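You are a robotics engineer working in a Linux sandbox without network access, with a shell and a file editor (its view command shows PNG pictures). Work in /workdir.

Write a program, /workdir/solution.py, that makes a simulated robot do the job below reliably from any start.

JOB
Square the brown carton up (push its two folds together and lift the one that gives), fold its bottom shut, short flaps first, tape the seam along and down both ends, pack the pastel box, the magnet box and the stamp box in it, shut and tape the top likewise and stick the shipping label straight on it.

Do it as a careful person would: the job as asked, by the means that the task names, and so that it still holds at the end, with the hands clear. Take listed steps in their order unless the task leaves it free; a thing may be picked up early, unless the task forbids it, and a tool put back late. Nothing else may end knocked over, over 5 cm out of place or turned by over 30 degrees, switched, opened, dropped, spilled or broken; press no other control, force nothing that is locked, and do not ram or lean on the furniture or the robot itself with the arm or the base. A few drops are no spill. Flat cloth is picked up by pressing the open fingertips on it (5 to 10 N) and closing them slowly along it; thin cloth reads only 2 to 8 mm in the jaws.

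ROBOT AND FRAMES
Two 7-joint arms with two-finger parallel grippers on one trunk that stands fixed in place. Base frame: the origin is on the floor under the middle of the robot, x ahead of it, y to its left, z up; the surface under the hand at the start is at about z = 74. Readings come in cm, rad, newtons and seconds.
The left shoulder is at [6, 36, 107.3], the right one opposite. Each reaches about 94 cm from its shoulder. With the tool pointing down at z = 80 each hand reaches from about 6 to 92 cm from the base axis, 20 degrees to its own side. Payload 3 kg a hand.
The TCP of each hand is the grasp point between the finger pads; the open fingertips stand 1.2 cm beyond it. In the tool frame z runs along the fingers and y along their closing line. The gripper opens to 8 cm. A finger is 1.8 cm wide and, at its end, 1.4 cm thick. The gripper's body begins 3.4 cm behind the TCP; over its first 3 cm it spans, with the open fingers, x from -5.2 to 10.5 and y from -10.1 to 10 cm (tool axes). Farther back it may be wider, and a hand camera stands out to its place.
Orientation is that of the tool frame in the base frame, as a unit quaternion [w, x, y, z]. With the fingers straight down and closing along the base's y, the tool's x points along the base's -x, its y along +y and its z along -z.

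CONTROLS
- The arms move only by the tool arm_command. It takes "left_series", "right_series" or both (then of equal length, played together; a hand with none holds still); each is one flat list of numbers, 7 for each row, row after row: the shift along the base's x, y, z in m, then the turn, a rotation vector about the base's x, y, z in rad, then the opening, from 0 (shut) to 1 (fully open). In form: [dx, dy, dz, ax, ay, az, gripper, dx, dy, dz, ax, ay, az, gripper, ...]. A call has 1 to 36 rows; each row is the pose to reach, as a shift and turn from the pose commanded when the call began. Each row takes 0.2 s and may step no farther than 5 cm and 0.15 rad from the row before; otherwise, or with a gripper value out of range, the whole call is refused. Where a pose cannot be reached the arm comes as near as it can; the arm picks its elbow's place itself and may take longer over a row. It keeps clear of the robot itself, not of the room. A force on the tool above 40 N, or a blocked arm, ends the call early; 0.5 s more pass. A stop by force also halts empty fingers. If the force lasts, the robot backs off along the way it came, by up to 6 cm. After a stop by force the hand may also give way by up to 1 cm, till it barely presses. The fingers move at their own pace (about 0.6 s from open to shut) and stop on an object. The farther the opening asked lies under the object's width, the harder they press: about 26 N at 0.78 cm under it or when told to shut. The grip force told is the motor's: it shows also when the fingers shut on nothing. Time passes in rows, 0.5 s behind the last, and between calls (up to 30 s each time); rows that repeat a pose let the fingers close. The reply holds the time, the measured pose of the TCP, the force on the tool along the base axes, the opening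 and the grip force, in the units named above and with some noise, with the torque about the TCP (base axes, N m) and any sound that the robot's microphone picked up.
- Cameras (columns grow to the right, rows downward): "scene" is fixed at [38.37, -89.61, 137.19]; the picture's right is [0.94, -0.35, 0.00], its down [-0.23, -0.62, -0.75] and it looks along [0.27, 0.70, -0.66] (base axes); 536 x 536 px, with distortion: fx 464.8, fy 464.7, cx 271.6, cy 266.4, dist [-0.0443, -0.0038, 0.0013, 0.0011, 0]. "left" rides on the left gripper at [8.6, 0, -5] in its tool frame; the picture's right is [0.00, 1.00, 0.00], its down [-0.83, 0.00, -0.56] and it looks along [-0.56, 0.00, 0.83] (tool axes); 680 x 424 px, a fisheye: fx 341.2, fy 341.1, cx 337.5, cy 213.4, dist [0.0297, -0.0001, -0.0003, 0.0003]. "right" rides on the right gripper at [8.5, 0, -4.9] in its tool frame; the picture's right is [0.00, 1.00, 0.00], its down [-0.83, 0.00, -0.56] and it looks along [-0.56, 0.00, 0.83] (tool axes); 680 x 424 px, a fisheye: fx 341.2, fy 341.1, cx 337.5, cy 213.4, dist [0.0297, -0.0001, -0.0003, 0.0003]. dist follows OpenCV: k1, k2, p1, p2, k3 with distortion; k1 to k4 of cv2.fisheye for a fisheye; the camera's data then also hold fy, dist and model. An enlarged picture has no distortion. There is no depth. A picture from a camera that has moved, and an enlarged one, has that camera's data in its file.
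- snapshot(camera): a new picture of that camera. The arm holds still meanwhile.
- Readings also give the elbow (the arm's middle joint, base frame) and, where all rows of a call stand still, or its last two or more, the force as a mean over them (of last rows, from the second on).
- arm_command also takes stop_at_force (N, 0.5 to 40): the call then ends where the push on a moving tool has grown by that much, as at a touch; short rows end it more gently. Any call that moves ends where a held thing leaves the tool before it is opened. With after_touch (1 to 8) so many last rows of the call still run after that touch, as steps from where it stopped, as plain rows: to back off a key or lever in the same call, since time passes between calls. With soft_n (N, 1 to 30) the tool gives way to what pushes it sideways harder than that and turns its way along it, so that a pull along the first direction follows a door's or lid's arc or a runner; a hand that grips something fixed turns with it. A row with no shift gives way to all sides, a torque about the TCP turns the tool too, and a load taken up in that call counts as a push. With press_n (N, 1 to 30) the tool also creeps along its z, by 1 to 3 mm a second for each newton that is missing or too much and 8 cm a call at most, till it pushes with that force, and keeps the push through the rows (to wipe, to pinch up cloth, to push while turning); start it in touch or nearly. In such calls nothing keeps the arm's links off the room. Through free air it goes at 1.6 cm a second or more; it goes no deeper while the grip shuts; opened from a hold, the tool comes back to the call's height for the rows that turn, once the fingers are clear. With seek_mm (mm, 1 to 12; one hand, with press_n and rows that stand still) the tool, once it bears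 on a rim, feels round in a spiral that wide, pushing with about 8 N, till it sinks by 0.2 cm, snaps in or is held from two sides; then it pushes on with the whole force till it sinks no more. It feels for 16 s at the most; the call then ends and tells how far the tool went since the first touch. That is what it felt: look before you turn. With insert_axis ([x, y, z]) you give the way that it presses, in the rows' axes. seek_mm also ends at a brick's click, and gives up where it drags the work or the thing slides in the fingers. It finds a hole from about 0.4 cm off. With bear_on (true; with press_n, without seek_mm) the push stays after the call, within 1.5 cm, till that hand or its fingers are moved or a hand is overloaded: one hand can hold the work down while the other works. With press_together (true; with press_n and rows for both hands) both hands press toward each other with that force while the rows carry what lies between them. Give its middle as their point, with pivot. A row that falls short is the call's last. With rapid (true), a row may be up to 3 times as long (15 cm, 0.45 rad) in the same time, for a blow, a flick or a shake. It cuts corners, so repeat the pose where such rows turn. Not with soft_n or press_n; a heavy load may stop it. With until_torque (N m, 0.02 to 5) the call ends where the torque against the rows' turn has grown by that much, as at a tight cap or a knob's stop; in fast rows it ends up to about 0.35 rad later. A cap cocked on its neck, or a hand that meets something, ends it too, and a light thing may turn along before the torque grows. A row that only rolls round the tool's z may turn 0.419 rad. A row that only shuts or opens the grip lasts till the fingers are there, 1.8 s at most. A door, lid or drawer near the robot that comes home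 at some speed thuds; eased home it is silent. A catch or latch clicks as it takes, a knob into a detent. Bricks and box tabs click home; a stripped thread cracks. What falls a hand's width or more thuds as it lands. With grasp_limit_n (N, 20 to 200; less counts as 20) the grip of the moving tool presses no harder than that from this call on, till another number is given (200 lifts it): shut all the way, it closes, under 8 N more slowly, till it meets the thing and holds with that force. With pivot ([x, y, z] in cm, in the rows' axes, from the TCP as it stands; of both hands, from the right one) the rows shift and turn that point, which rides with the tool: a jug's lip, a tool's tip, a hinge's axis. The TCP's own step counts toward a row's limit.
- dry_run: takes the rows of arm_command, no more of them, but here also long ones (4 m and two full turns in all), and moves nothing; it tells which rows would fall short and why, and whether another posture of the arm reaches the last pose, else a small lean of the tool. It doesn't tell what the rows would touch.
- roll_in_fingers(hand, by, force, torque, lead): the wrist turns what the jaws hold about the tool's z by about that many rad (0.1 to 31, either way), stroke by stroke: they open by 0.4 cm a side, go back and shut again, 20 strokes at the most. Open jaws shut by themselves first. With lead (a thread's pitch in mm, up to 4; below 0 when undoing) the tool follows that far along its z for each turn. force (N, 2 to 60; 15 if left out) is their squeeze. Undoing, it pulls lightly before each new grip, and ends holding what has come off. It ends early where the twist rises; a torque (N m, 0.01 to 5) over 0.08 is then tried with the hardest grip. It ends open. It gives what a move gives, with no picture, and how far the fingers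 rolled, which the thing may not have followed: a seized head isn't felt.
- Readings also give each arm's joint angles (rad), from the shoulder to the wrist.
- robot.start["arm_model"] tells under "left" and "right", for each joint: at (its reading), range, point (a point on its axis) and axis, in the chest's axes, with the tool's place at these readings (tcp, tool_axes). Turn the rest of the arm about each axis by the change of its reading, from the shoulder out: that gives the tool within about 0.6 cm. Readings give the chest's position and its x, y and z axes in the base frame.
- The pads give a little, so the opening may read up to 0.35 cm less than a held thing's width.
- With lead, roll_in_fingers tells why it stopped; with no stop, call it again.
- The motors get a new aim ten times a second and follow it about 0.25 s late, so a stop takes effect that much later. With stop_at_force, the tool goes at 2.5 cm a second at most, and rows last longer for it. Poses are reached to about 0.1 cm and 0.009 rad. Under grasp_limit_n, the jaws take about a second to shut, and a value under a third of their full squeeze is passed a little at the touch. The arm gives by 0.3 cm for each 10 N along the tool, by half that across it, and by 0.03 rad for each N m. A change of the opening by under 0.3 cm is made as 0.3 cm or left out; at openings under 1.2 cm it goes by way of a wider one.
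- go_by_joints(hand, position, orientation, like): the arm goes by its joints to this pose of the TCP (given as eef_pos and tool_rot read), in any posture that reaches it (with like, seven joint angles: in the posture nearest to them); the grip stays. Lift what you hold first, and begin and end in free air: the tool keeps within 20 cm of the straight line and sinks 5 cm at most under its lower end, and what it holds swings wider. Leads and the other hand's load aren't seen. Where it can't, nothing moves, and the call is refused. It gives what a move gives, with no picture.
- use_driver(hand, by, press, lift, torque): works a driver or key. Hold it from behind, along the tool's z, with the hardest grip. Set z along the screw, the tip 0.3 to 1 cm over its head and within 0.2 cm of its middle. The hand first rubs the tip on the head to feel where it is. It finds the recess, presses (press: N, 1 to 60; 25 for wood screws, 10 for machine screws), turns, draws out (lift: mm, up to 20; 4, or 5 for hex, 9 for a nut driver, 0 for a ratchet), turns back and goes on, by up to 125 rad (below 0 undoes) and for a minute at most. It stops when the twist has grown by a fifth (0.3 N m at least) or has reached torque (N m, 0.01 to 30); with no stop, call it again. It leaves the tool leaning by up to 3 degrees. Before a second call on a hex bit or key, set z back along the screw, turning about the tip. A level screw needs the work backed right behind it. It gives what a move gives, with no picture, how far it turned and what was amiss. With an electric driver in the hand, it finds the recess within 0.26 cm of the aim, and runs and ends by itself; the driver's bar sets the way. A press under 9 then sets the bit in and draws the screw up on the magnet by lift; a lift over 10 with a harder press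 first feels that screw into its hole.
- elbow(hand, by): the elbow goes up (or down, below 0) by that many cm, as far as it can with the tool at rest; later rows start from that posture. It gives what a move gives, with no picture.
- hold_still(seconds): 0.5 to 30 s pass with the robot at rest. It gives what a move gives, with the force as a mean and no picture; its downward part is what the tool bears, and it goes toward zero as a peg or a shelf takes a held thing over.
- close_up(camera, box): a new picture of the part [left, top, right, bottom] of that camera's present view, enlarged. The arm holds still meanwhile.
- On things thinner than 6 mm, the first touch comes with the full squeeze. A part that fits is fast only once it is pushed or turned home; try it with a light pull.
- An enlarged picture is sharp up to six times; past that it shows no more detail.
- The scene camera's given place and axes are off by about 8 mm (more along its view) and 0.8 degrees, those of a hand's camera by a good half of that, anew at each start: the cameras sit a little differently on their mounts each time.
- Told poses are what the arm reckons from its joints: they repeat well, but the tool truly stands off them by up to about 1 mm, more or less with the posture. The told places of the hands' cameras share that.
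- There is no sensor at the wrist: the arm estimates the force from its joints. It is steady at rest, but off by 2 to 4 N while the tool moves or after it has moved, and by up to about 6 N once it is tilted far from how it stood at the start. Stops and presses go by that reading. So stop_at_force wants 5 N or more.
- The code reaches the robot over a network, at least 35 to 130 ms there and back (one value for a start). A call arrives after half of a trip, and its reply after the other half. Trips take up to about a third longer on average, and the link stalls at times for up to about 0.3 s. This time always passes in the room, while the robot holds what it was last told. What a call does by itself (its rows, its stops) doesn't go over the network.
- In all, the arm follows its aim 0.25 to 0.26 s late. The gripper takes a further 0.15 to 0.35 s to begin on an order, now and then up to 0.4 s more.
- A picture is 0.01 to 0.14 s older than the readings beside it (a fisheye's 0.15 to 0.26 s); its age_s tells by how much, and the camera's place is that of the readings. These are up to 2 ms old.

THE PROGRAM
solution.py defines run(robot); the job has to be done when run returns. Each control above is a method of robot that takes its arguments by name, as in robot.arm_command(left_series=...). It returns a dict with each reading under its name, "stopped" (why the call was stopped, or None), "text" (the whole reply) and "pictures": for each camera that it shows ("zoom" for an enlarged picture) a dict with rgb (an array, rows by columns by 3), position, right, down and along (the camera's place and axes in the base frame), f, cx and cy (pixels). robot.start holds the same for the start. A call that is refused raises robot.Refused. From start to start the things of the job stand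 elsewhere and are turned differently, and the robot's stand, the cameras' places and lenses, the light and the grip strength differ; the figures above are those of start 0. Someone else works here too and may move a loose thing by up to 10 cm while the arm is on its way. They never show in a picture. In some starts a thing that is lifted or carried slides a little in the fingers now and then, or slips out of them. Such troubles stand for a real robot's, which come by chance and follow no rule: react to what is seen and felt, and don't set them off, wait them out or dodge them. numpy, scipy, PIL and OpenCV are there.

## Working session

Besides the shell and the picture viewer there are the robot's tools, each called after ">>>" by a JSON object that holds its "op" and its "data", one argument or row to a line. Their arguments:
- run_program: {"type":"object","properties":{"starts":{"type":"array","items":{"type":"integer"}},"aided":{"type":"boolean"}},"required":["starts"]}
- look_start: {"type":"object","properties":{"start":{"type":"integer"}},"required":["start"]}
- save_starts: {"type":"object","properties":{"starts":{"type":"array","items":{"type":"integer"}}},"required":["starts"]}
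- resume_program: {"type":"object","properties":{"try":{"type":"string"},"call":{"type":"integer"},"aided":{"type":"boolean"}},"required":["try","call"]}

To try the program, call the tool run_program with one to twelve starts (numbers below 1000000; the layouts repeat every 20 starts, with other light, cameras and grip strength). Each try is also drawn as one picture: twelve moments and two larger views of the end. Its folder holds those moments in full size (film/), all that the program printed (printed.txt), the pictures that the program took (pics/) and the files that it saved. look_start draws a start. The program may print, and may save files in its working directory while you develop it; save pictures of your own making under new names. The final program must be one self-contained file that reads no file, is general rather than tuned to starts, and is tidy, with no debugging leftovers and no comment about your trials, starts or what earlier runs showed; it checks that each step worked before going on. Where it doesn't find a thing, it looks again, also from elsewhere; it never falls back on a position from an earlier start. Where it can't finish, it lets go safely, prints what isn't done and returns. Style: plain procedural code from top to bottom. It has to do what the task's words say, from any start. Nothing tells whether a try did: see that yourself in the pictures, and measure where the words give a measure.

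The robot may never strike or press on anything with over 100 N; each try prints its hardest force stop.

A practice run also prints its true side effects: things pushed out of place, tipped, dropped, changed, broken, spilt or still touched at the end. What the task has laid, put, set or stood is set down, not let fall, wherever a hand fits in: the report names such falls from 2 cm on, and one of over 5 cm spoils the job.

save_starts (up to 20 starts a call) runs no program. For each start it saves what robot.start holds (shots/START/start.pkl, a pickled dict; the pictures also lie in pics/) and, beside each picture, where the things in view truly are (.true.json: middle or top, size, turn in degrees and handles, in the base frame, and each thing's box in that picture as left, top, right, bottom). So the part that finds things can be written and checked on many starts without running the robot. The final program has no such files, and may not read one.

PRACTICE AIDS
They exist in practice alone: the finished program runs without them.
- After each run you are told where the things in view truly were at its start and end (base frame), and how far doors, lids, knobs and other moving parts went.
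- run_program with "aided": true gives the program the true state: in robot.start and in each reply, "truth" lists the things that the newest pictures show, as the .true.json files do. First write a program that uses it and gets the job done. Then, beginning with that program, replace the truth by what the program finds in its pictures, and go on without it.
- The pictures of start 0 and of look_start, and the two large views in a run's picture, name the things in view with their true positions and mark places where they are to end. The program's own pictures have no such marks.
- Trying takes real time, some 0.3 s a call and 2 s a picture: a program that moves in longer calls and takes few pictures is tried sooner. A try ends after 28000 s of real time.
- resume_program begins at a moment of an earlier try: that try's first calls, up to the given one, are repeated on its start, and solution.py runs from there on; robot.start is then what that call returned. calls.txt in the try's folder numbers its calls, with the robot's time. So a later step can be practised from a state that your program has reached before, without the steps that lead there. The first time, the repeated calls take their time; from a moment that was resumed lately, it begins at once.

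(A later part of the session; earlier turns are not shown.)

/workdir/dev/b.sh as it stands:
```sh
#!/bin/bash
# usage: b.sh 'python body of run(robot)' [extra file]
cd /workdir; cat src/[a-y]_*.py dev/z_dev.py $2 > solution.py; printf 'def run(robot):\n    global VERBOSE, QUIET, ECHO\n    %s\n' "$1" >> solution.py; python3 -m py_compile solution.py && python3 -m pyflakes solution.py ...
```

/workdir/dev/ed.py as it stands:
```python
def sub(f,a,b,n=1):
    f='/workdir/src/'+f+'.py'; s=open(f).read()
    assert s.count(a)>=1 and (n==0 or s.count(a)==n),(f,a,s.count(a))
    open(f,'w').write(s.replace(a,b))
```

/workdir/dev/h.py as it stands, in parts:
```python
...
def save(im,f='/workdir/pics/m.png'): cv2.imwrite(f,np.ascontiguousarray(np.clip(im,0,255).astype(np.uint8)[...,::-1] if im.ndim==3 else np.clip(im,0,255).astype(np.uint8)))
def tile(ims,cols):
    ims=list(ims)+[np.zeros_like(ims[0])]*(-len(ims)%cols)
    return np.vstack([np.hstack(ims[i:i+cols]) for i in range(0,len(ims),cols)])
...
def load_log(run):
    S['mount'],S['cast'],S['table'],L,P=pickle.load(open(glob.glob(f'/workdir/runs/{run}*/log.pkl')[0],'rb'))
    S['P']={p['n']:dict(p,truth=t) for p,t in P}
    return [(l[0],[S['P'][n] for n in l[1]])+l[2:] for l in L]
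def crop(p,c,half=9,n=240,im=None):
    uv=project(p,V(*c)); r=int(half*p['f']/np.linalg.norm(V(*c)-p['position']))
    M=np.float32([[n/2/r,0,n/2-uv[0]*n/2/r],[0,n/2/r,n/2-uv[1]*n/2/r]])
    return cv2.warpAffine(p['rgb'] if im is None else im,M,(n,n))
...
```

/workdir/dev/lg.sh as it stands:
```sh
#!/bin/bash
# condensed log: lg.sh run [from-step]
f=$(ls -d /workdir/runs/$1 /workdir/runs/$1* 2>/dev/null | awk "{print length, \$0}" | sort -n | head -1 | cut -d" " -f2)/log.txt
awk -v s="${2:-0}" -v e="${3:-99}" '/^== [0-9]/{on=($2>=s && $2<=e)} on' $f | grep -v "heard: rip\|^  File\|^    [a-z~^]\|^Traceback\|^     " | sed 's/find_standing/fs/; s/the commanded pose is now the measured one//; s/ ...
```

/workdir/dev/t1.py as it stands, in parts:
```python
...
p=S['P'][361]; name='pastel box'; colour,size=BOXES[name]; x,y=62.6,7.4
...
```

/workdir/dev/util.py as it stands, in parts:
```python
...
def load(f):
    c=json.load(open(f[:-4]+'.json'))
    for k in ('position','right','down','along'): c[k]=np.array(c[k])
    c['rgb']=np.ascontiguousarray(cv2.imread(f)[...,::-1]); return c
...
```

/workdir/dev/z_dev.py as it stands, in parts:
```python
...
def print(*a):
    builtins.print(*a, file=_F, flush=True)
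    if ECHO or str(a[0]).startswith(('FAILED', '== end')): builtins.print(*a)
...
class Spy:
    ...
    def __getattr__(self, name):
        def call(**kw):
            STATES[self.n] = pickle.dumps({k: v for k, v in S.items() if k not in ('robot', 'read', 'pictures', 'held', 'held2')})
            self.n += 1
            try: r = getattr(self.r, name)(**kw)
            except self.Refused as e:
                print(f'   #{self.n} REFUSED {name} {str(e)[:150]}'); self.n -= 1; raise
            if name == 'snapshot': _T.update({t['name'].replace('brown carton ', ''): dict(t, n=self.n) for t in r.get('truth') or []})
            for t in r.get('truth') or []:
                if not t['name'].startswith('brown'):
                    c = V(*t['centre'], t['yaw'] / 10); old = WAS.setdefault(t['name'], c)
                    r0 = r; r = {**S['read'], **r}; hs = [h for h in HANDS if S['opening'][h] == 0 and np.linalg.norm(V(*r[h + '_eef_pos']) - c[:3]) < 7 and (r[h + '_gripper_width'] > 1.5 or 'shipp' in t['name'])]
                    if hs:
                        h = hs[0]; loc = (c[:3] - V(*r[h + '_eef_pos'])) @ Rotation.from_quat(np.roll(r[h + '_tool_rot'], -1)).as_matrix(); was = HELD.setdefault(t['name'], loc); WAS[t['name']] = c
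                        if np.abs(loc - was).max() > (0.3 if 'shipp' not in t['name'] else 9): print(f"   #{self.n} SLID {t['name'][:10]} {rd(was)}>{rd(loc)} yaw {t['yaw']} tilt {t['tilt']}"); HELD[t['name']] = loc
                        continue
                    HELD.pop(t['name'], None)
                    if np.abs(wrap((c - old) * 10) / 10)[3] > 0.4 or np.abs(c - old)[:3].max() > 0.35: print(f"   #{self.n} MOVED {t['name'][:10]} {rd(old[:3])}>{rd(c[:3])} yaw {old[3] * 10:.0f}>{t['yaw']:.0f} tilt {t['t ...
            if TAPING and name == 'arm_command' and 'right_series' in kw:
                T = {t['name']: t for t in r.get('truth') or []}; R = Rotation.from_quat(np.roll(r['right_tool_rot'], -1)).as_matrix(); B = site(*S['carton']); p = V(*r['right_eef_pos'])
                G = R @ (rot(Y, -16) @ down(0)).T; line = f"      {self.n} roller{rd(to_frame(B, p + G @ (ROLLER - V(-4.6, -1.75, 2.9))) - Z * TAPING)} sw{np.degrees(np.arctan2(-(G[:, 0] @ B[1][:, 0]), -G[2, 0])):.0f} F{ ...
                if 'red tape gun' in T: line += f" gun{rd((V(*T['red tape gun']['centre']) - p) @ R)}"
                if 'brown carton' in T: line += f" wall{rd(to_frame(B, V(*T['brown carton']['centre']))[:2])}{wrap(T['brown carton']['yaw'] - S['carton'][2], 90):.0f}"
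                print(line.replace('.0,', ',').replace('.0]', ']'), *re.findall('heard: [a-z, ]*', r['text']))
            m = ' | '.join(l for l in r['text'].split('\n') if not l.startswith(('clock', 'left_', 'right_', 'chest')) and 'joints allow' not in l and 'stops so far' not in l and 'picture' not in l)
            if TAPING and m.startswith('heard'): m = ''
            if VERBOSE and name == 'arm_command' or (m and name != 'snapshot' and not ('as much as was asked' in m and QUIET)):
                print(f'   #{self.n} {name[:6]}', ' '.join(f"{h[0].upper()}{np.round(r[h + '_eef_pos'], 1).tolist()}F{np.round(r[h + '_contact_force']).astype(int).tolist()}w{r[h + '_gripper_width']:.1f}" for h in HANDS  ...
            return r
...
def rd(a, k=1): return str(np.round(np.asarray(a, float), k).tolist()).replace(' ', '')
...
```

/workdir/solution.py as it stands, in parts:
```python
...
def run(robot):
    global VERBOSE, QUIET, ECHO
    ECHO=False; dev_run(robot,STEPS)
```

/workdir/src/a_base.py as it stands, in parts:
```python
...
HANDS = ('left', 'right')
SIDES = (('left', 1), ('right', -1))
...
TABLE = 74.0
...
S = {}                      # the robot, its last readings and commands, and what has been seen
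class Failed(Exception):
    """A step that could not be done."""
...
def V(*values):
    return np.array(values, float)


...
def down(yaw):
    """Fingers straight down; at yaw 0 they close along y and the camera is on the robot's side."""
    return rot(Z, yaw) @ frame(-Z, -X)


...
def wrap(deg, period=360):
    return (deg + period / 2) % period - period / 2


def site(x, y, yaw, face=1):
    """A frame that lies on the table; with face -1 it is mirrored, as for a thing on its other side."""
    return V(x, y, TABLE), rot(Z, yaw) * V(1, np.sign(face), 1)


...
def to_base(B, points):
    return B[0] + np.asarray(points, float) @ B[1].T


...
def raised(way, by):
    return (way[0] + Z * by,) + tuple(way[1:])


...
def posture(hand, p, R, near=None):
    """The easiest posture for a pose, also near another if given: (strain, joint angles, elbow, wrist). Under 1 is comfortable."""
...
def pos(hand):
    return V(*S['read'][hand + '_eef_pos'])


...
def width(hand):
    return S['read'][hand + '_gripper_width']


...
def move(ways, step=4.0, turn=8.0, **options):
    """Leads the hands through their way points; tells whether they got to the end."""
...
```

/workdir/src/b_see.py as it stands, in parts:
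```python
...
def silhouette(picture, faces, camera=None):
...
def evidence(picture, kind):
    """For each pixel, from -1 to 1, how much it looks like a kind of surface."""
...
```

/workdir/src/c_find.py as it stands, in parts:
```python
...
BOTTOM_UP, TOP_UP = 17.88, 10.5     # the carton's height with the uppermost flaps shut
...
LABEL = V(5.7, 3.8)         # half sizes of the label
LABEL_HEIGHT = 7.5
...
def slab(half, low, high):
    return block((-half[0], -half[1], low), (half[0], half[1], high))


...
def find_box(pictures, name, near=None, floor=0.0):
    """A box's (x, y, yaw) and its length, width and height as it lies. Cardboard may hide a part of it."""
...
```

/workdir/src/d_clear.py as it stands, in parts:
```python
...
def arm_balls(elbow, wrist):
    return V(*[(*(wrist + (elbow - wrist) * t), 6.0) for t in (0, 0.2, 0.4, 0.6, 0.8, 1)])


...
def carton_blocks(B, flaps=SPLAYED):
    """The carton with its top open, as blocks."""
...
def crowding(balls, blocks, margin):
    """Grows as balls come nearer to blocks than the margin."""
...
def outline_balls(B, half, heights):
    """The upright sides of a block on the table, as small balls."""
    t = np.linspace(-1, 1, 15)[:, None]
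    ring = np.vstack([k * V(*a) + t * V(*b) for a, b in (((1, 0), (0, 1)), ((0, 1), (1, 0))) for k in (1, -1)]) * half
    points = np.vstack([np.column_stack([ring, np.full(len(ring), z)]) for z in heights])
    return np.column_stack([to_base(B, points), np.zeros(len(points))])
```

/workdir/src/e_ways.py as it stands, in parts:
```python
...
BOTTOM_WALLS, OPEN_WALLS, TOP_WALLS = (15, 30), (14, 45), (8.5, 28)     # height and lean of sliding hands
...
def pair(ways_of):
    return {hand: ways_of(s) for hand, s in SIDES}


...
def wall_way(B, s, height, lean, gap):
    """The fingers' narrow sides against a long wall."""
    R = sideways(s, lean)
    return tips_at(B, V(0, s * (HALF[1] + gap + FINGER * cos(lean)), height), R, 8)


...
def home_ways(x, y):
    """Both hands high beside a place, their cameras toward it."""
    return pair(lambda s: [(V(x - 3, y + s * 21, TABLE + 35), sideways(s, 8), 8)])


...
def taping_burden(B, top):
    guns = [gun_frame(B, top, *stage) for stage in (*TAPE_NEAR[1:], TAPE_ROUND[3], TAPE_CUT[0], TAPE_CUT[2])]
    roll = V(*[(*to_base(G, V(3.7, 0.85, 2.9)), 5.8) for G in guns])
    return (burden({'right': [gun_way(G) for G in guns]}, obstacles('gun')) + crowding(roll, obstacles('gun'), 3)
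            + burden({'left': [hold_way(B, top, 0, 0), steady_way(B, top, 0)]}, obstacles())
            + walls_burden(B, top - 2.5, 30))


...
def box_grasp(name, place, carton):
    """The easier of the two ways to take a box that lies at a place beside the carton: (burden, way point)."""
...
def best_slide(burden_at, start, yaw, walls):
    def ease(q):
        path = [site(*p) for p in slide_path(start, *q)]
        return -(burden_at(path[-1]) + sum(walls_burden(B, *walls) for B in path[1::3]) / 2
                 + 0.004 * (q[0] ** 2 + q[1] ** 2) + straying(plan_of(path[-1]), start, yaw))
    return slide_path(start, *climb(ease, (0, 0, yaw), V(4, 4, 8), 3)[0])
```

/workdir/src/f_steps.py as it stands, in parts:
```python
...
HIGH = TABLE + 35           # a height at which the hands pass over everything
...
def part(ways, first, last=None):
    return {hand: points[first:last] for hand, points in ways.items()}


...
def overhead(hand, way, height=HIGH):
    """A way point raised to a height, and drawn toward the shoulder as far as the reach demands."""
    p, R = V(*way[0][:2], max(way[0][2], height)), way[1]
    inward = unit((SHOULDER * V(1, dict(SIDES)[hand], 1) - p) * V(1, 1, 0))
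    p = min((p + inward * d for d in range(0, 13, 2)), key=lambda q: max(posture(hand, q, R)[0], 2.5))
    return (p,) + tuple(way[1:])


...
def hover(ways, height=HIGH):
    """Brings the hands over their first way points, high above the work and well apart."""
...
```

View /workdir/pics/m.png

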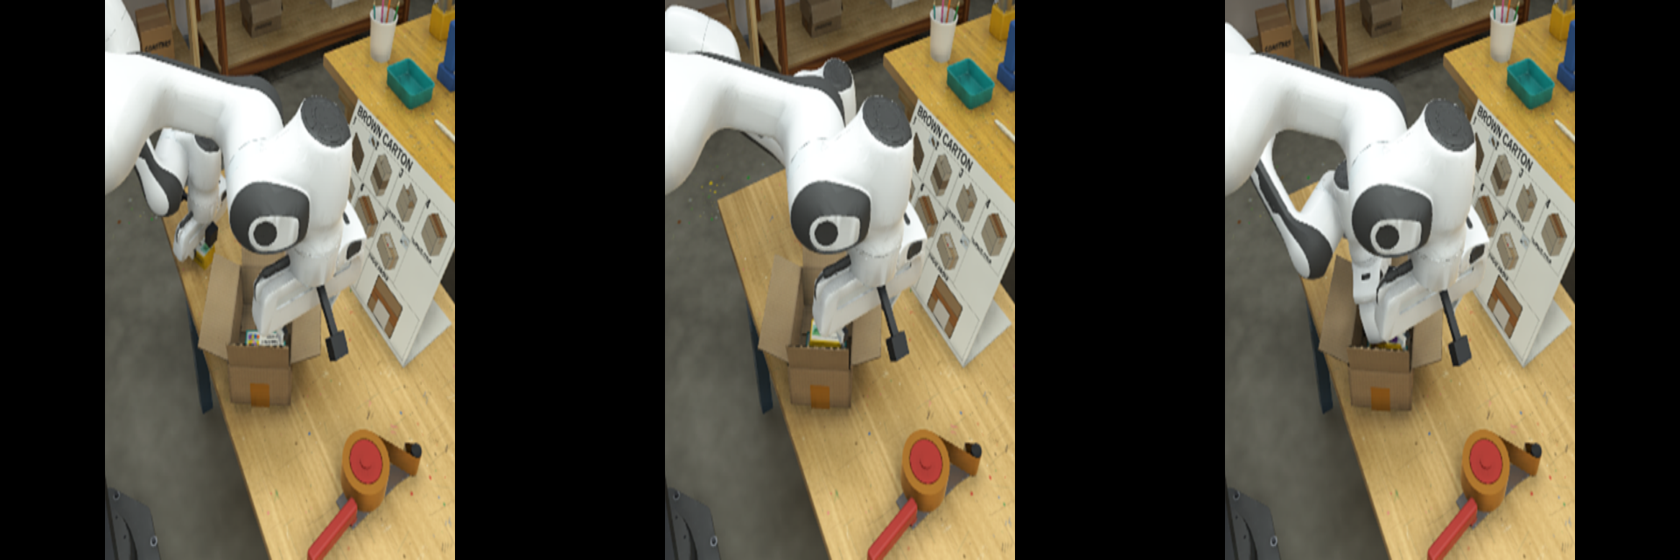

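```bash
cd /workdir; grep -H "other arm" runs/09[0-5]*/log.txt | sed 's/out of reach, approached as far as the arm can/OOR/' | cut -c6-230 | head -20; cp -r src src_bak_095; cd dev; cat > e1.py <<'E'
from ed import sub
sub('d_clear','''def arm_balls(elbow, wrist):
    return V(*[(*(wrist + (elbow - wrist) * t), 6.0) for t in (0, 0.2, 0.4, 0.6, 0.8, 1)])
''','''def arm_balls(elbow, wrist):
    return V(*[(*(wrist + (elbow - wrist) * t), 6.0) for t in (0, 0.2, 0.4, 0.6, 0.8, 1)])


def motor_ball(hand, p, R, wrist):
    """The wrist's motor, which stands out on the inner side of the forearm."""
    return V(*(wrist + 0.85 * dict(SIDES)[hand] * np.cross(wrist - p, R[:, 2])), 5.5)
''')
sub('d_clear','''                balls = np.vstack([balls, arm_balls(elbow, wrist)])
''','''                balls = np.vstack([balls[:-2], motor_ball(hand, p, R, wrist), balls[-2:], arm_balls(elbow, wrist)])
''')
E
python3 e1.py; cat > t2.py <<'E'
from h import *
import h
np.set_printoptions(precision=1,suppress=True,linewidth=170)
st=pickle.load(open('/workdir/runs/095_start202/states.pkl','rb'))
S.update(pickle.loads(st[411]))
B=site(*S['carton']); name='stamp box'; place=S['boxes'][name][0]
carton=carton_blocks(B,S['flaps'])
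b,way=box_grasp(name,place,carton); print(b,way[0])
s,q,e,wr=posture('left',*way[:2]); m=motor_ball('left',*way[:2],wr); print(wr,m,crowding(m[None],carton,0)**.5)
mb=h.motor_ball
from multiprocessing import Pool
def job(run):
    out=[]
    for step,fn,yaw,walls in ((5,lambda B:taping_burden(B,BOTTOM_UP),18,BOTTOM_WALLS),(6,tumbling_burden,-10,BOTTOM_WALLS),(7,packing_burden,60,OPEN_WALLS),(10,lambda B:taping_burden(B,TOP_UP),18,TOP_WALLS),(11,labelling_burden,0,TOP_WALLS)):
        try: S.update(pickle.load(open(f'{run}/state{step}.pkl','rb')))
        except Exception: continue
        r=[]
        for f in (lambda *a:V(0,0,300,0),mb):
            h.motor_ball=f; r.append(best_slide(fn,S['carton'],yaw,walls)[-1])
        if np.abs(r[0]-r[1]).max()>0.01: out.append((step,r[0].round(1).tolist(),r[1].round(1).tolist()))
    return run[-12:],out
with Pool(6) as P:
    for r in P.map(job,sorted(glob.glob('/workdir/runs/095*'))): print(r)
E
nproc; time python3 t2.py
```

```text
091_start108/log.txt:   #304 arm_co L[45.1,-22.6,96.4]F[-1,2,-2]w8.0R[66.0,-33.7,96.9]F[-2,0,2]w8.0 left hand OOR: row 3 (row 3: the arm would meet the other arm; short by 0.5 cm and 0.0 rad)
091_start108/log.txt:   #305 arm_co L[45.1,-22.6,96.7]F[-1,1,-1]w8.0R[66.0,-33.8,100.9]F[-2,-1,2]w8.0 left hand OOR: row 1 (row 1: the arm would meet the other arm; short by 3.6 cm and 0.0 rad)
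091_start137/log.txt:   #269 arm_co L[49.4,-22.7,98.0]F[-3,1,-2]w8.0R[70.6,-32.8,98.0]F[0,3,-1]w8.0 right hand OOR: row 1 (row 1: the arm is stretched; short by 2.1 cm and 0.0 rad) | stopped in row 1 (left hand): the arm was 
095_start200/log.txt:   #327 arm_co L[47.0,-24.1,95.3]F[0,3,-2]w8.0R[67.9,-35.2,96.9]F[0,-2,1]w8.0 left hand OOR: row 3 (row 3: the arm would meet the other arm; short by 1.6 cm and 0.0 rad)
095_start200/log.txt:   #328 arm_co L[47.0,-24.2,95.8]F[2,2,-2]w8.0R[68.0,-35.1,100.9]F[2,-2,2]w8.0 left hand OOR: row 1 (row 1: the arm would meet the other arm; short by 3.5 cm and 0.0 rad)
095_start200/log.txt:   #529 arm_co L[42.5,-20.4,109.0]F[0,4,-2]w8.0 left hand OOR: row 17 (row 17: the arm would meet the other arm; short by 1.6 cm and 0.017 rad)
095_start208/log.txt:   #280 arm_co L[44.7,-21.7,91.4]F[0,-1,-1]w8.0R[66.3,-31.3,92.9]F[0,-2,1]w8.0 left hand OOR: row 2 (row 2: the arm would meet the other arm; short by 1.5 cm and 0.0 rad)
095_start208/log.txt:   #281 arm_co L[44.6,-21.7,95.8]F[0,-2,-1]w8.0R[66.3,-31.3,100.0]F[0,-2,0]w8.0 left hand OOR: row 2 (row 2: the arm would meet the other arm; short by 3.0 cm and 0.0 rad)
2
6.703957355222707 [77.9  0.5 77.8]
[67.5  1.4 97.7] [63.3 -4.5 95.7  5.5] 0.8892001381165393
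('095_start200', [])
('095_start201', [])
('095_start202', [])
('095_start203', [])
('095_start205', [])
('095_start206', [])
('095_start207', [])
('095_start208', [])
('095_start210', [])
('095_start211', [])
('095_start216', [])
('095_start218', [])
real	1m1.486s
user	2m0.989s
sys	0m0.148s
```

```bash
cd /workdir/dev; for r in 205 210 216 208 203 206 201 218 200; do echo -n "$r: "; W=200 ./lg.sh 095_start$r 9 9 | grep " fs:" | sed 's/.*err//' | tr '\n' ' '; echo; done; sed -n 64,122p ../src/e_ways.py; cat > t3.py <<'E'
from h import *
L=load_log('095_start211')
print([n for n in S['P'] if 460<n<500])
c=(50,-17.5,84)
save(tile([crop(S['P'][n],c,19,380) for n in S['P'] if 460<n<500],3))
E
python3 t3.py
```

```text
205:  [-0.1,-0,0.4] b:?,?,92,? t:-70,-68,96,94 th88,  [-0.1,-0.1,0.5] b:?,?,92,? t:30,35,96,94 th88, 
210:  [-0,-0.1,0.2] b:?,?,92,93 t:-70,-69,96,95 th89,  [-0,-0.1,0.6] b:90,?,92,93 t:31,35,96,95 th89, 
216:  [0.1,0,0.2] b:?,?,92,? t:-70,-69,95,96 th89,  [0.1,0,0.3] b:?,?,91,? t:31,35,95,96 th89, 
208:  [-0.1,-0.2,0.4] b:?,?,91,94 t:-69,-68,98,92 th89,  [0,-0.2,0.1] b:90,?,91,94 t:31,35,98,92 th89, 
203:  [0,-0.1,0.4] b:?,?,90,93 t:-70,-68,96,94 th88,  [0,-0.1,0.3] b:?,?,90,93 t:29,34,96,94 th88, 
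206:  [0.2,-0.1,-0.1] b:?,?,92,? t:-70,-68,95,96 th89,  [0.1,0.1,0.7] b:?,?,92,? t:32,35,95,96 th89, 
201:  [0.1,0,0.8] b:?,?,92,93 t:-70,-70,95,96 th89,  [0.1,0.1,0.5] b:90,90,92,93 t:31,36,95,96 th89, 
218:  [-0.1,0,0.5] b:?,?,91,92 t:-70,-69,95,95 th88,  [-0,-0,0.5] b:90,?,91,92 t:31,34,95,95 th88, 
200:  [-0.1,-0,0.9] b:?,?,92,94 t:-69,-69,97,94 th89,  [-0.1,-0,0.4] b:?,?,91,94 t:30,35,97,94 th89, 
def short_flap_ways(B, top, splay):
    """One finger of each hand folds a short flap in and on past level, so that it stays down."""
    def ways(s):
        R = rot(Y, s * 10) @ down(-90)
        outside = -2.2 - FLAP * sin(splay)
        path = ((outside, 5.5, 5.4), (-0.2, 5.5, 5.4), (1.7, 5.2, 5.4), (3.4, 4.2, 5.4), (4.3, 2.4, 5.4), (3.0, 0.2, 4),
                (2.7, -1.6, 4), (2.0, -2.8, 4), (1.0, -3.3, 4), (2.6, -2.2, 4), (3.0, 3, 4), (1, 10, 4))
        aside = 2.0 if top == BOTTOM_UP else 0.0
        return [tips_at(B, V(s * (11.15 - inward), aside, top - 0.6 + up) + s * R[:, 1] * reach, R, 8)
                for inward, up, reach in path]
    return pair(ways)


def flap_way(B, s, hinge, angle, out, lean=30, side=1, gap=0.0):
    """Fingertips against a flap, so far out from its hinge (y, z), from outside (side 1) or inside (-1)."""
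    R = sideways(s, lean)
    normal = side * V(0, s * cos(angle), sin(angle))
    point = V(0, s * hinge[0], hinge[1]) + out * V(0, -s * sin(angle), cos(angle))
    return tips_at(B, point + normal * (0.18 + gap + FINGER * abs(R[:, 0] @ normal)), R, 8)


def splay_ways(B, hinge, deepest, lean):
    """Bends two opposite flaps outward."""
    def ways(s):
        def tip(angle, out, tilt, gap):
            return flap_way(B, s, hinge, -angle, out, tilt, -1, gap)
        bend = [tip(a, 5.7, lean * max(0, 1 - a / 90), max(0, lean - a) * 0.03) for a in np.linspace(0, deepest, 9)]
        return [tip(0, 5.9, lean, 2)] + bend + [tip(deepest * 0.75, 5.8, 2, 1.5), tip(deepest / 2, 6, 5, 3), tip(0, 13, lean, 0)]
    return pair(ways)


def splay_long_ways(B):
    return splay_ways(B, (7.67, TOP_UP - 0.1), 128, 25)


def splay_short_ways(B):
    return splay_ways((B[0], rot(Z, -90) @ B[1]), (11.17, TOP_UP - 0.6), 38, 8)


def raise_long_ways(B, flaps):
    """Takes the splayed long flaps by their edges and folds them in."""
    def ways(s):
        def edge(angle, gap):
            R = sideways(s, np.interp(angle, (-70, -10), (0, 30)))
            point = V(0, s * (7.67 - FLAP * sin(angle)), TOP_UP - 0.2 + FLAP * cos(angle))
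            return to_base(B, point + R[:, 0] * (1.1 + gap) + R[:, 2] * 0.6), B[1] @ R, 8
        start, hinge = flaps[0 if s > 0 else 1], (7.67, TOP_UP - 0.2)
        return ([edge(start, 1.8)] + [edge(a, 0) for a in np.linspace(start, -15, 5)]
                + [flap_way(B, s, hinge, a, 5.7 - a / 100) for a in range(0, 91, 15)]
                + [flap_way(B, s, hinge, a, out, gap=gap) for a, out, gap in ((70, 5, 1.5), (45, 5, 3), (0, 13, 4))])
    return pair(ways)


def shut_long_ways(B, top, angle):
    """Presses both long flaps shut, beyond the carton's middle."""
    ahead, hinge = (to_base(B, X * 4.5), B[1]), (7.67, top - 0.2)
    return pair(lambda s: [flap_way(ahead, s, hinge, angle - 10, 11, gap=3), flap_way(ahead, s, hinge, angle - 10, 5.5, gap=1)]
                + [flap_way(ahead, s, hinge, a, 5.7 - a / 100) for a in np.linspace(angle, 90, 7)])

[463, 465, 481, 483, 495, 497]
```

View /workdir/pics/m.png

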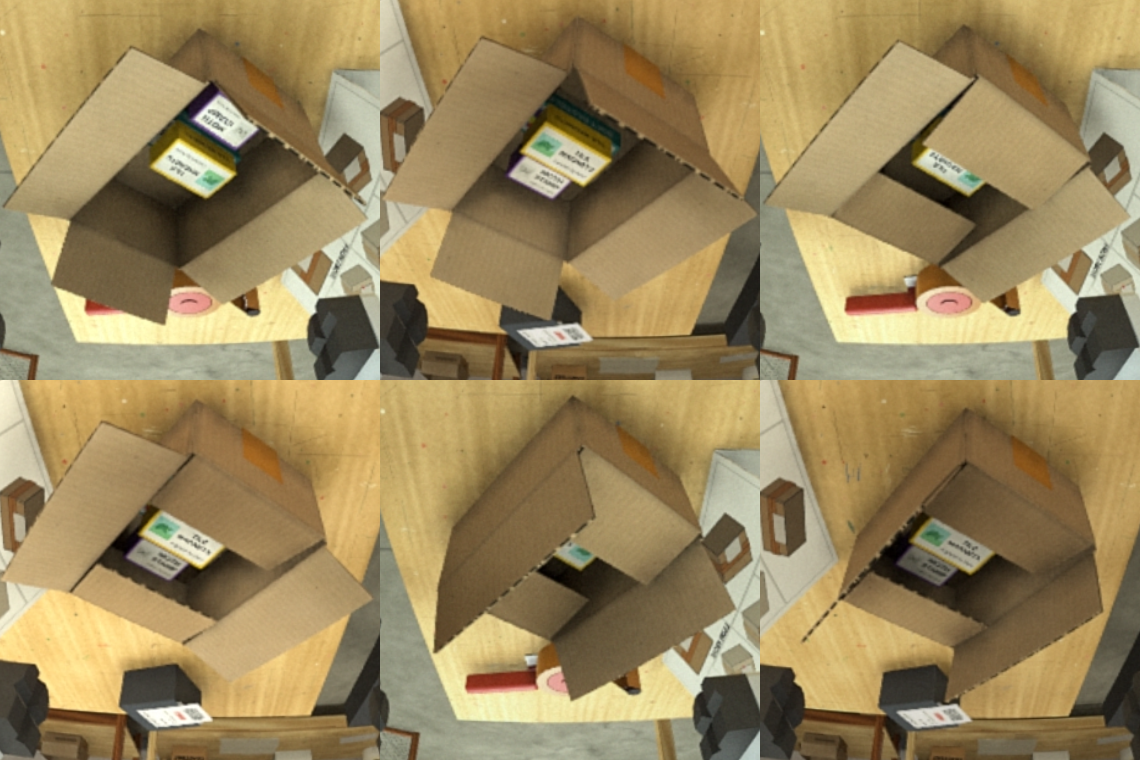

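```bash
cd /workdir/dev; cat > e2.py <<'E'
from ed import sub
sub('c_find','''    """A box's (x, y, yaw) and its length, width and height as it lies. Cardboard may hide a part of it."""''',
'''    """A box's (x, y, yaw) and its length, width and height. Cardboard or the label may hide a part of it."""''')
sub('c_find','''        views.append((p, seen * np.where(seen > 0, by_colour, evidence(p, 'cardboard') < 0)))
''','''        by_colour &= silhouette(p, to_base(site(*S['label']), slab(LABEL + 0.5, LABEL_HEIGHT, LABEL_HEIGHT))) == 0
        views.append((p, seen * np.where(seen > 0, by_colour | (coloured > 0.2), evidence(p, 'cardboard') < 0)))
''')
sub('e_ways','''    lifting = crowding(outline_balls(site(*place), size[:2] / 2, (2, 10, 12, 14, 17)), carton, 1.5)
    ways = [(V(*place[:2], TABLE + size[2] + 0.15), box_grip''','''    lifting = crowding(outline_balls(site(*place), size[:2] / 2, (7.2, 10, 12, 14, 17)), blocks, 1.5)
    ways = [(V(*place[:2], TABLE + min(size[2] - 0.35, 2.7)), box_grip''')
sub('f_steps','''    highest = TABLE + 10.1 + width('left') - size[1] + 0.3
''','''    highest = source[0][2] + TOP_UP + 1 - (size[1] + size[2] - width('left'))
''')
sub('f_steps','''ALL_ROUND = [down(yaw)''','''ASIDE = {'left': [(V(40, 50, HIGH), down(0), 8)], 'right': [(V(35, -58, HIGH), down(40), 8)]}
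ALL_ROUND = [down(yaw)''')
sub('f_steps','''        hover({'left': [(V(40, 50, HIGH), down(0), 8)]})
''','''        hover({'left': ASIDE['left']})
''')
sub('f_steps',''', 'right': [(V(35, -58, HIGH), down(40), 8)]})
        S['label']''',''', 'right': ASIDE['right']})
        S['label']''')
sub('f_steps','''    """Brings the hands over their first way points, high above the work and well apart."""''','''    """Brings the hands over their first way points, high above the work and well apart; tells whether they got there."""''')
sub('f_steps','''            return
    raise Failed('the hands did not get over their work')


def approach(ways):
    """Brings the hands to their first way points from above; tells whether they got there untouched."""
    hover(ways)
    move({h: [overhead(h, points[0]), raised(points[0], 4)] for h, points in ways.items()})
    return move(part(ways, 0, 1), stop_at_force=12)
''','''            return True
    return False


def approach(ways):
    """Brings the hands to their first way points from above; tells whether they got there untouched.

    Arms that are in each other's way up there come down one after the other.
    """
    over = hover(ways)
    if over:
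        move({h: [overhead(h, points[0]), raised(points[0], 4)] for h, points in ways.items()})
    if len(ways) == 2 and (not over or 'other arm' in S['read']['text']):
        hover({'right': ASIDE['right']})
        return all([approach({hand: ways[hand]}) for hand in HANDS])
    return over and move(part(ways, 0, 1), stop_at_force=12)
''')
E
python3 e2.py; grep -n "floor" ../src/*.py; cat > f7.py <<'E'
from h import *
import h
from multiprocessing import Pool
np.set_printoptions(precision=1,suppress=True,linewidth=170)
def job(run):
    E=[];out=[]
    lab=pickle.load(open(run+'/state2.pkl','rb'))['label']
    run=run.split('/')[-1]
    L=load_log(run); S['label']=lab; seen=set()
    for name,pics,a,k,r,T in L:
        if name!='find_box' or len(pics)==2 and pics[-1]['n']%5: continue
        t=T.get(a[0]) or next((p['truth'][a[0]] for p in pics[::-1] if a[0] in p['truth']),None)
        if t is None or t['centre'][2]>76 or len(E)>14: continue
        n=find_box(pics,*a,**k)
        f=lambda r:None if r is None else V(*(r[0][:2]-t['centre'][:2]),wrap(r[0][2]-t['yaw'],180))
        eo,en=f(r),f(n)
        if eo is None and en is None: continue
        if eo is None or en is None or np.abs(en/(0.4,0.4,3)).max()>1 or np.abs(eo/(0.6,0.6,5)).max()>1: out.append(f"{run} {pics[-1]['n']} {len(pics)} {a[0]} {eo} {en}")
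        else: E.append((*eo,*en))
    return E,out
with Pool(2) as P: R=P.map(job,sorted(glob.glob('/workdir/runs/095*')))
for _,o in R: [print(l) for l in o[:7]]
E=np.array([e for r in R for e in r[0]]); print(len(E),np.sqrt((E**2).mean(0)).round(2).tolist())
E
time python3 f7.py
```

```text
../src/c_find.py:148:def find_box(pictures, name, near=None, floor=0.0):
../src/c_find.py:161:    shape = slab(V(*size) / 2, floor, floor + size[2])
095_start200 45 2 magnet box [ 0.4  0.1 -4.5] [ 0.4  0.1 -4.5]
095_start200 105 2 pastel box [-0.5  0.   2.5] [-0.5  0.   2.5]
095_start200 105 2 magnet box [ 0.   0.1 -4. ] [ 0.   0.1 -4. ]
095_start201 30 2 pastel box [-0.1  0.5 -2.5] [-0.1  0.5 -2.5]
095_start201 45 2 pastel box [-0.   0.6 -1. ] [-0.   0.6 -1. ]
095_start201 60 2 pastel box [ 0.   0.4 -1. ] [ 0.   0.4 -1. ]
095_start201 175 2 stamp box [ -1.4  -0.1 -89. ] [ -1.4  -0.1 -89. ]
095_start201 315 2 pastel box [ 0.  -0.2 -8. ] [ 0.  -0.2 -8. ]
095_start201 315 2 stamp box [ -1.4  -0.  -88.8] [ -1.4  -0.  -88.8]
095_start202 30 2 magnet box [ 1.2 -4.8 -8. ] [ 1.2 -4.8 -8. ]
095_start203 30 2 stamp box [ 0.2 -0.  -4. ] [ 0.2 -0.  -4. ]
095_start203 335 2 pastel box [  3.7 -12.4   4. ] [  3.7 -12.4   4. ]
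095_start205 45 2 stamp box [ 0.1 -0.2 -3.8] [ 0.1 -0.2 -3.8]
095_start207 30 2 magnet box [0.1 0.1 4. ] [0.1 0.1 4. ]
095_start207 30 2 stamp box [ 0.1 -0.1  8. ] [ 0.1 -0.1  8. ]
095_start207 355 2 pastel box [ 3.4 -0.8  0.2] [ 0.  -0.1  0.5]
095_start207 361 1 pastel box [ 2.1 -0.5  0.5] [-0.  -0.1  1. ]
095_start207 382 1 pastel box [ 2.5 -0.6  0.8] [-0.  -0.1  0. ]
095_start207 398 1 pastel box [ 2.4 -0.5  0.5] [-0.1 -0.1  0.5]
095_start207 414 1 pastel box [ 2.3 -0.5  1. ] [ 0.1 -0.2  0.2]
095_start210 30 2 pastel box [-0.1  0.4 -1.2] [-0.1  0.4 -1.2]
095_start210 60 2 stamp box [-0.1 -0.5 -4. ] [-0.1 -0.5 -4. ]
095_start210 130 2 pastel box [ 19.  -10.9  57. ] [ 19.  -10.9  57. ]
095_start210 360 2 pastel box [-0.6 -2.5 10. ] [-0.6 -2.5 10. ]
095_start210 400 2 pastel box [-0.2 -0.1  4.5] [-0.2 -0.1  4.5]
095_start211 75 2 magnet box [ 0.3 -0.2 -8. ] [ 0.3 -0.2 -8. ]
095_start211 410 2 stamp box [ -1.3   0.7 -86.5] [ -1.3   0.7 -86.5]
095_start211 435 2 stamp box [ -1.1   0.7 -86. ] [ -1.1   0.7 -86. ]
095_start216 30 2 magnet box [ 0.5 -3.7 79.5] [ 0.5 -3.7 79.5]
095_start216 345 2 magnet box [ 0.2 -0.6 17.5] [ 0.2 -0.6 17.5]
151 [0.11, 0.12, 1.01, 0.11, 0.12, 1.01]
real	0m37.615s
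user	1m6.884s
sys	0m5.428s
```

```bash
cd /workdir/dev; cat > e3.py <<'E'
from ed import sub
sub('c_find','def find_box(pictures, name, near=None, floor=0.0):','def find_box(pictures, name, near=None):')
sub('c_find','slab(V(*size) / 2, floor, floor + size[2])','slab(V(*size) / 2, 0, size[2])')
E
python3 e3.py; cat > x.py <<'E'
def x1():
    for place in ((57.7,-29.8,62.3),(57,-33,64),(55,-27,66)):
        S['carton']=V(*place); B=site(*place)
        hover(home_ways(*place[:2]))
        print('place',place, S['robot'].n)
        ok=approach(pair(lambda s: [wall_way(B, s, *TOP_WALLS, 1.8)]))
        print('  ->',ok,S['robot'].n,[rd(pos(h)-wall_way(B,s,*TOP_WALLS,1.8)[0]) for h,s in SIDES])
        move(pair(lambda s: [wall_way(B, s, TOP_WALLS[0] + up, TOP_WALLS[1], 2.5) for up in (0, 8)]))
    hover(home_ways(*place[:2]))
E
./b.sh 'dev_run(robot,[survey,x1],"095_start200",1,1)' dev/x.py; grep "^== 1 " ../runs/095_start200/log.txt
```

```text
== 1 open_carton at call 23 t=25
```

>>> {"op": "resume_program", "data": {
  "try": "095_start200",
  "call": 23,
  "aided": true
}}

```text
start 200: the program ran to its end; ended at 154 s after 74 calls; force stops 0; side effects: none; picture: runs/096_start200/film.png
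truly, at the start (base frame, cm): brown carton middle [61.0, -26.5, 74.2], turned -90.0 degrees; pastel box middle [48.6, -7.0, 75.3], turned 79.0 degrees; brown carton inside top [56.5, -26.5, 81.8], turned -90.0 degrees; magnet box middle [56.2, 10.5, 75.6], turned -86.0 degrees; stamp box middle [58.4, -8.4, 75.8], turned 36.0 degrees; shipping label middle [72.0, 2.5, 81.5], turned -90.0 degrees; brown carton back bottom flap middle [52.1, -41.5, 75.1], turned to 0.0 degrees (shut 90.0, open 0.0); brown carton right bottom flap middle [52.5, -45.0, 74.4], turned to -0.0 degrees (shut 90.0, open 0.0); brown carton back wall middle [61.0, -41.5, 75.1], turned to 178.0 degrees (shut 90.0, open 0.0); brown carton right wall middle [61.0, -45.0, 74.4], turned to 2.0 degrees (shut 90.0, open 0.0); brown carton front bottom flap middle [52.1, -26.5, 74.2], turned to 0.0 degrees (shut 90.0, open 0.0); brown carton left bottom flap middle [52.5, -23.0, 74.8], turned to 0.0 degrees (shut 90.0, open 0.0); brown carton left wall middle [61.0, -23.0, 74.8], turned to 2.0 degrees (shut 90.0, open 0.0); brown carton back top flap middle [69.9, -41.5, 75.1], turned to 0.0 degrees (shut 90.0, open 0.0); brown carton front top flap middle [69.9, -26.5, 74.2], turned to 0.0 degrees (shut 90.0, open 0.0); brown carton left top flap middle [69.5, -23.0, 74.8], turned to 0.0 degrees (shut 90.0, open 0.0)
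truly, at the end (base frame, cm): brown carton middle [61.0, -26.5, 74.2], turned -90.0 degrees; pastel box middle [48.6, -7.0, 75.3], turned 79.0 degrees; brown carton inside top [56.5, -26.5, 81.8], turned -90.0 degrees; magnet box middle [56.2, 10.5, 75.6], turned -86.0 degrees; stamp box middle [58.4, -8.4, 75.8], turned 36.0 degrees; shipping label middle [72.0, 2.5, 81.5], turned -90.0 degrees; brown carton back bottom flap middle [52.1, -41.5, 75.1], turned to 0.0 degrees (shut 90.0, open 0.0); brown carton right bottom flap middle [52.5, -45.0, 74.4], turned to -0.0 degrees (shut 90.0, open 0.0); brown carton back wall middle [61.0, -41.5, 75.1], turned to 178.0 degrees (shut 90.0, open 0.0); brown carton right wall middle [61.0, -45.0, 74.4], turned to 2.0 degrees (shut 90.0, open 0.0); brown carton left bottom flap middle [52.5, -23.0, 74.8], turned to 0.0 degrees (shut 90.0, open 0.0); red tape gun middle [62.9, -65.6, 76.9], turned 10.0 degrees; brown carton right top flap middle [69.5, -45.0, 74.4], turned to -0.0 degrees (shut 90.0, open 0.0); brown carton back top flap middle [69.9, -41.5, 75.1], turned to 0.0 degrees (shut 90.0, open 0.0); brown carton left wall middle [61.0, -23.0, 74.8], turned to 2.0 degrees (shut 90.0, open 0.0); label feeder middle [74.6, 2.5, 77.7], turned -90.0 degrees
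truly, parts that move: brown carton back bottom flap turns from 90 (shut) to 0 (open) degrees: 0 at the start, 0 to 0 on the way, 0 at the end; brown carton right bottom flap turns from 90 (shut) to 0 (open) degrees: -0 at the start, -0 to -0 on the way, -0 at the end; brown carton back wall turns from 90 (shut) to 0 (open) degrees: 178 at the start, 178 to 178 on the way, 178 at the end; brown carton right wall turns from 90 (shut) to 0 (open) degrees: 2 at the start, 2 to 2 on the way, 2 at the end; brown carton front bottom flap turns from 90 (shut) to 0 (open) degrees: 0 at the start, 0 to 0 on the way, 0 at the end; brown carton left bottom flap turns from 90 (shut) to 0 (open) degrees: 0 at the start, 0 to 0 on the way, 0 at the end; brown carton left wall turns from 90 (shut) to 0 (open) degrees: 2 at the start, 2 to 2 on the way, 2 at the end; brown carton back top flap turns from 90 (shut) to 0 (open) degrees: 0 at the start, 0 to 0 on the way, 0 at the end
== 1 x1 at call 23 t=25
place (57.7, -29.8, 62.3) 26
   #29 REFUSED go_by_joints it found no way there; nothing moved
   #30 REFUSED go_by_joints it found no way there; nothing moved
   #36 REFUSED go_by_joints it found no way there; nothing moved
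   #36 arm_co L[42.6,-20.4,109.0]F[1,4,-2]w8.0 left hand OOR: row 17 (row 17: the arm would meet the other arm; short by 1.6 cm and 0.017 rad)
  -> True 46 ['[-0.0,-0.0,-0.0]', '[-0.0,-0.0,-0.0]']
place (57, -33, 64) 52
   #55 REFUSED go_by_joints it found no way there; nothing moved
   #56 REFUSED go_by_joints it found no way there; nothing moved
   #62 REFUSED go_by_joints it found no way there; nothing moved
   #62 arm_co L[41.6,-21.2,109.0]F[0,3,-1]w8.0 left hand OOR: row 17 (row 17: the arm would meet the other arm; short by 0.5 cm and 0.0 rad)
   #63 arm_co L[41.6,-21.1,109.0]F[0,3,-1]w8.0 left hand OOR: row 1 (row 1: the arm would meet the other arm; short by 2.2 cm and 0.017 rad)
  -> True 73 ['[-0.0,0.0,0.0]', '[-0.0,0.0,-0.0]']
place (55, -27, 66) 79
  -> True 85 ['[-0.0,-0.0,-0.0]', '[-0.0,0.0,0.0]']
== end at call 91 t=154
```

```bash
cd /workdir/dev; ./b.sh 'ECHO=False; dev_run(robot,STEPS)'
```

```text
(no output)
```

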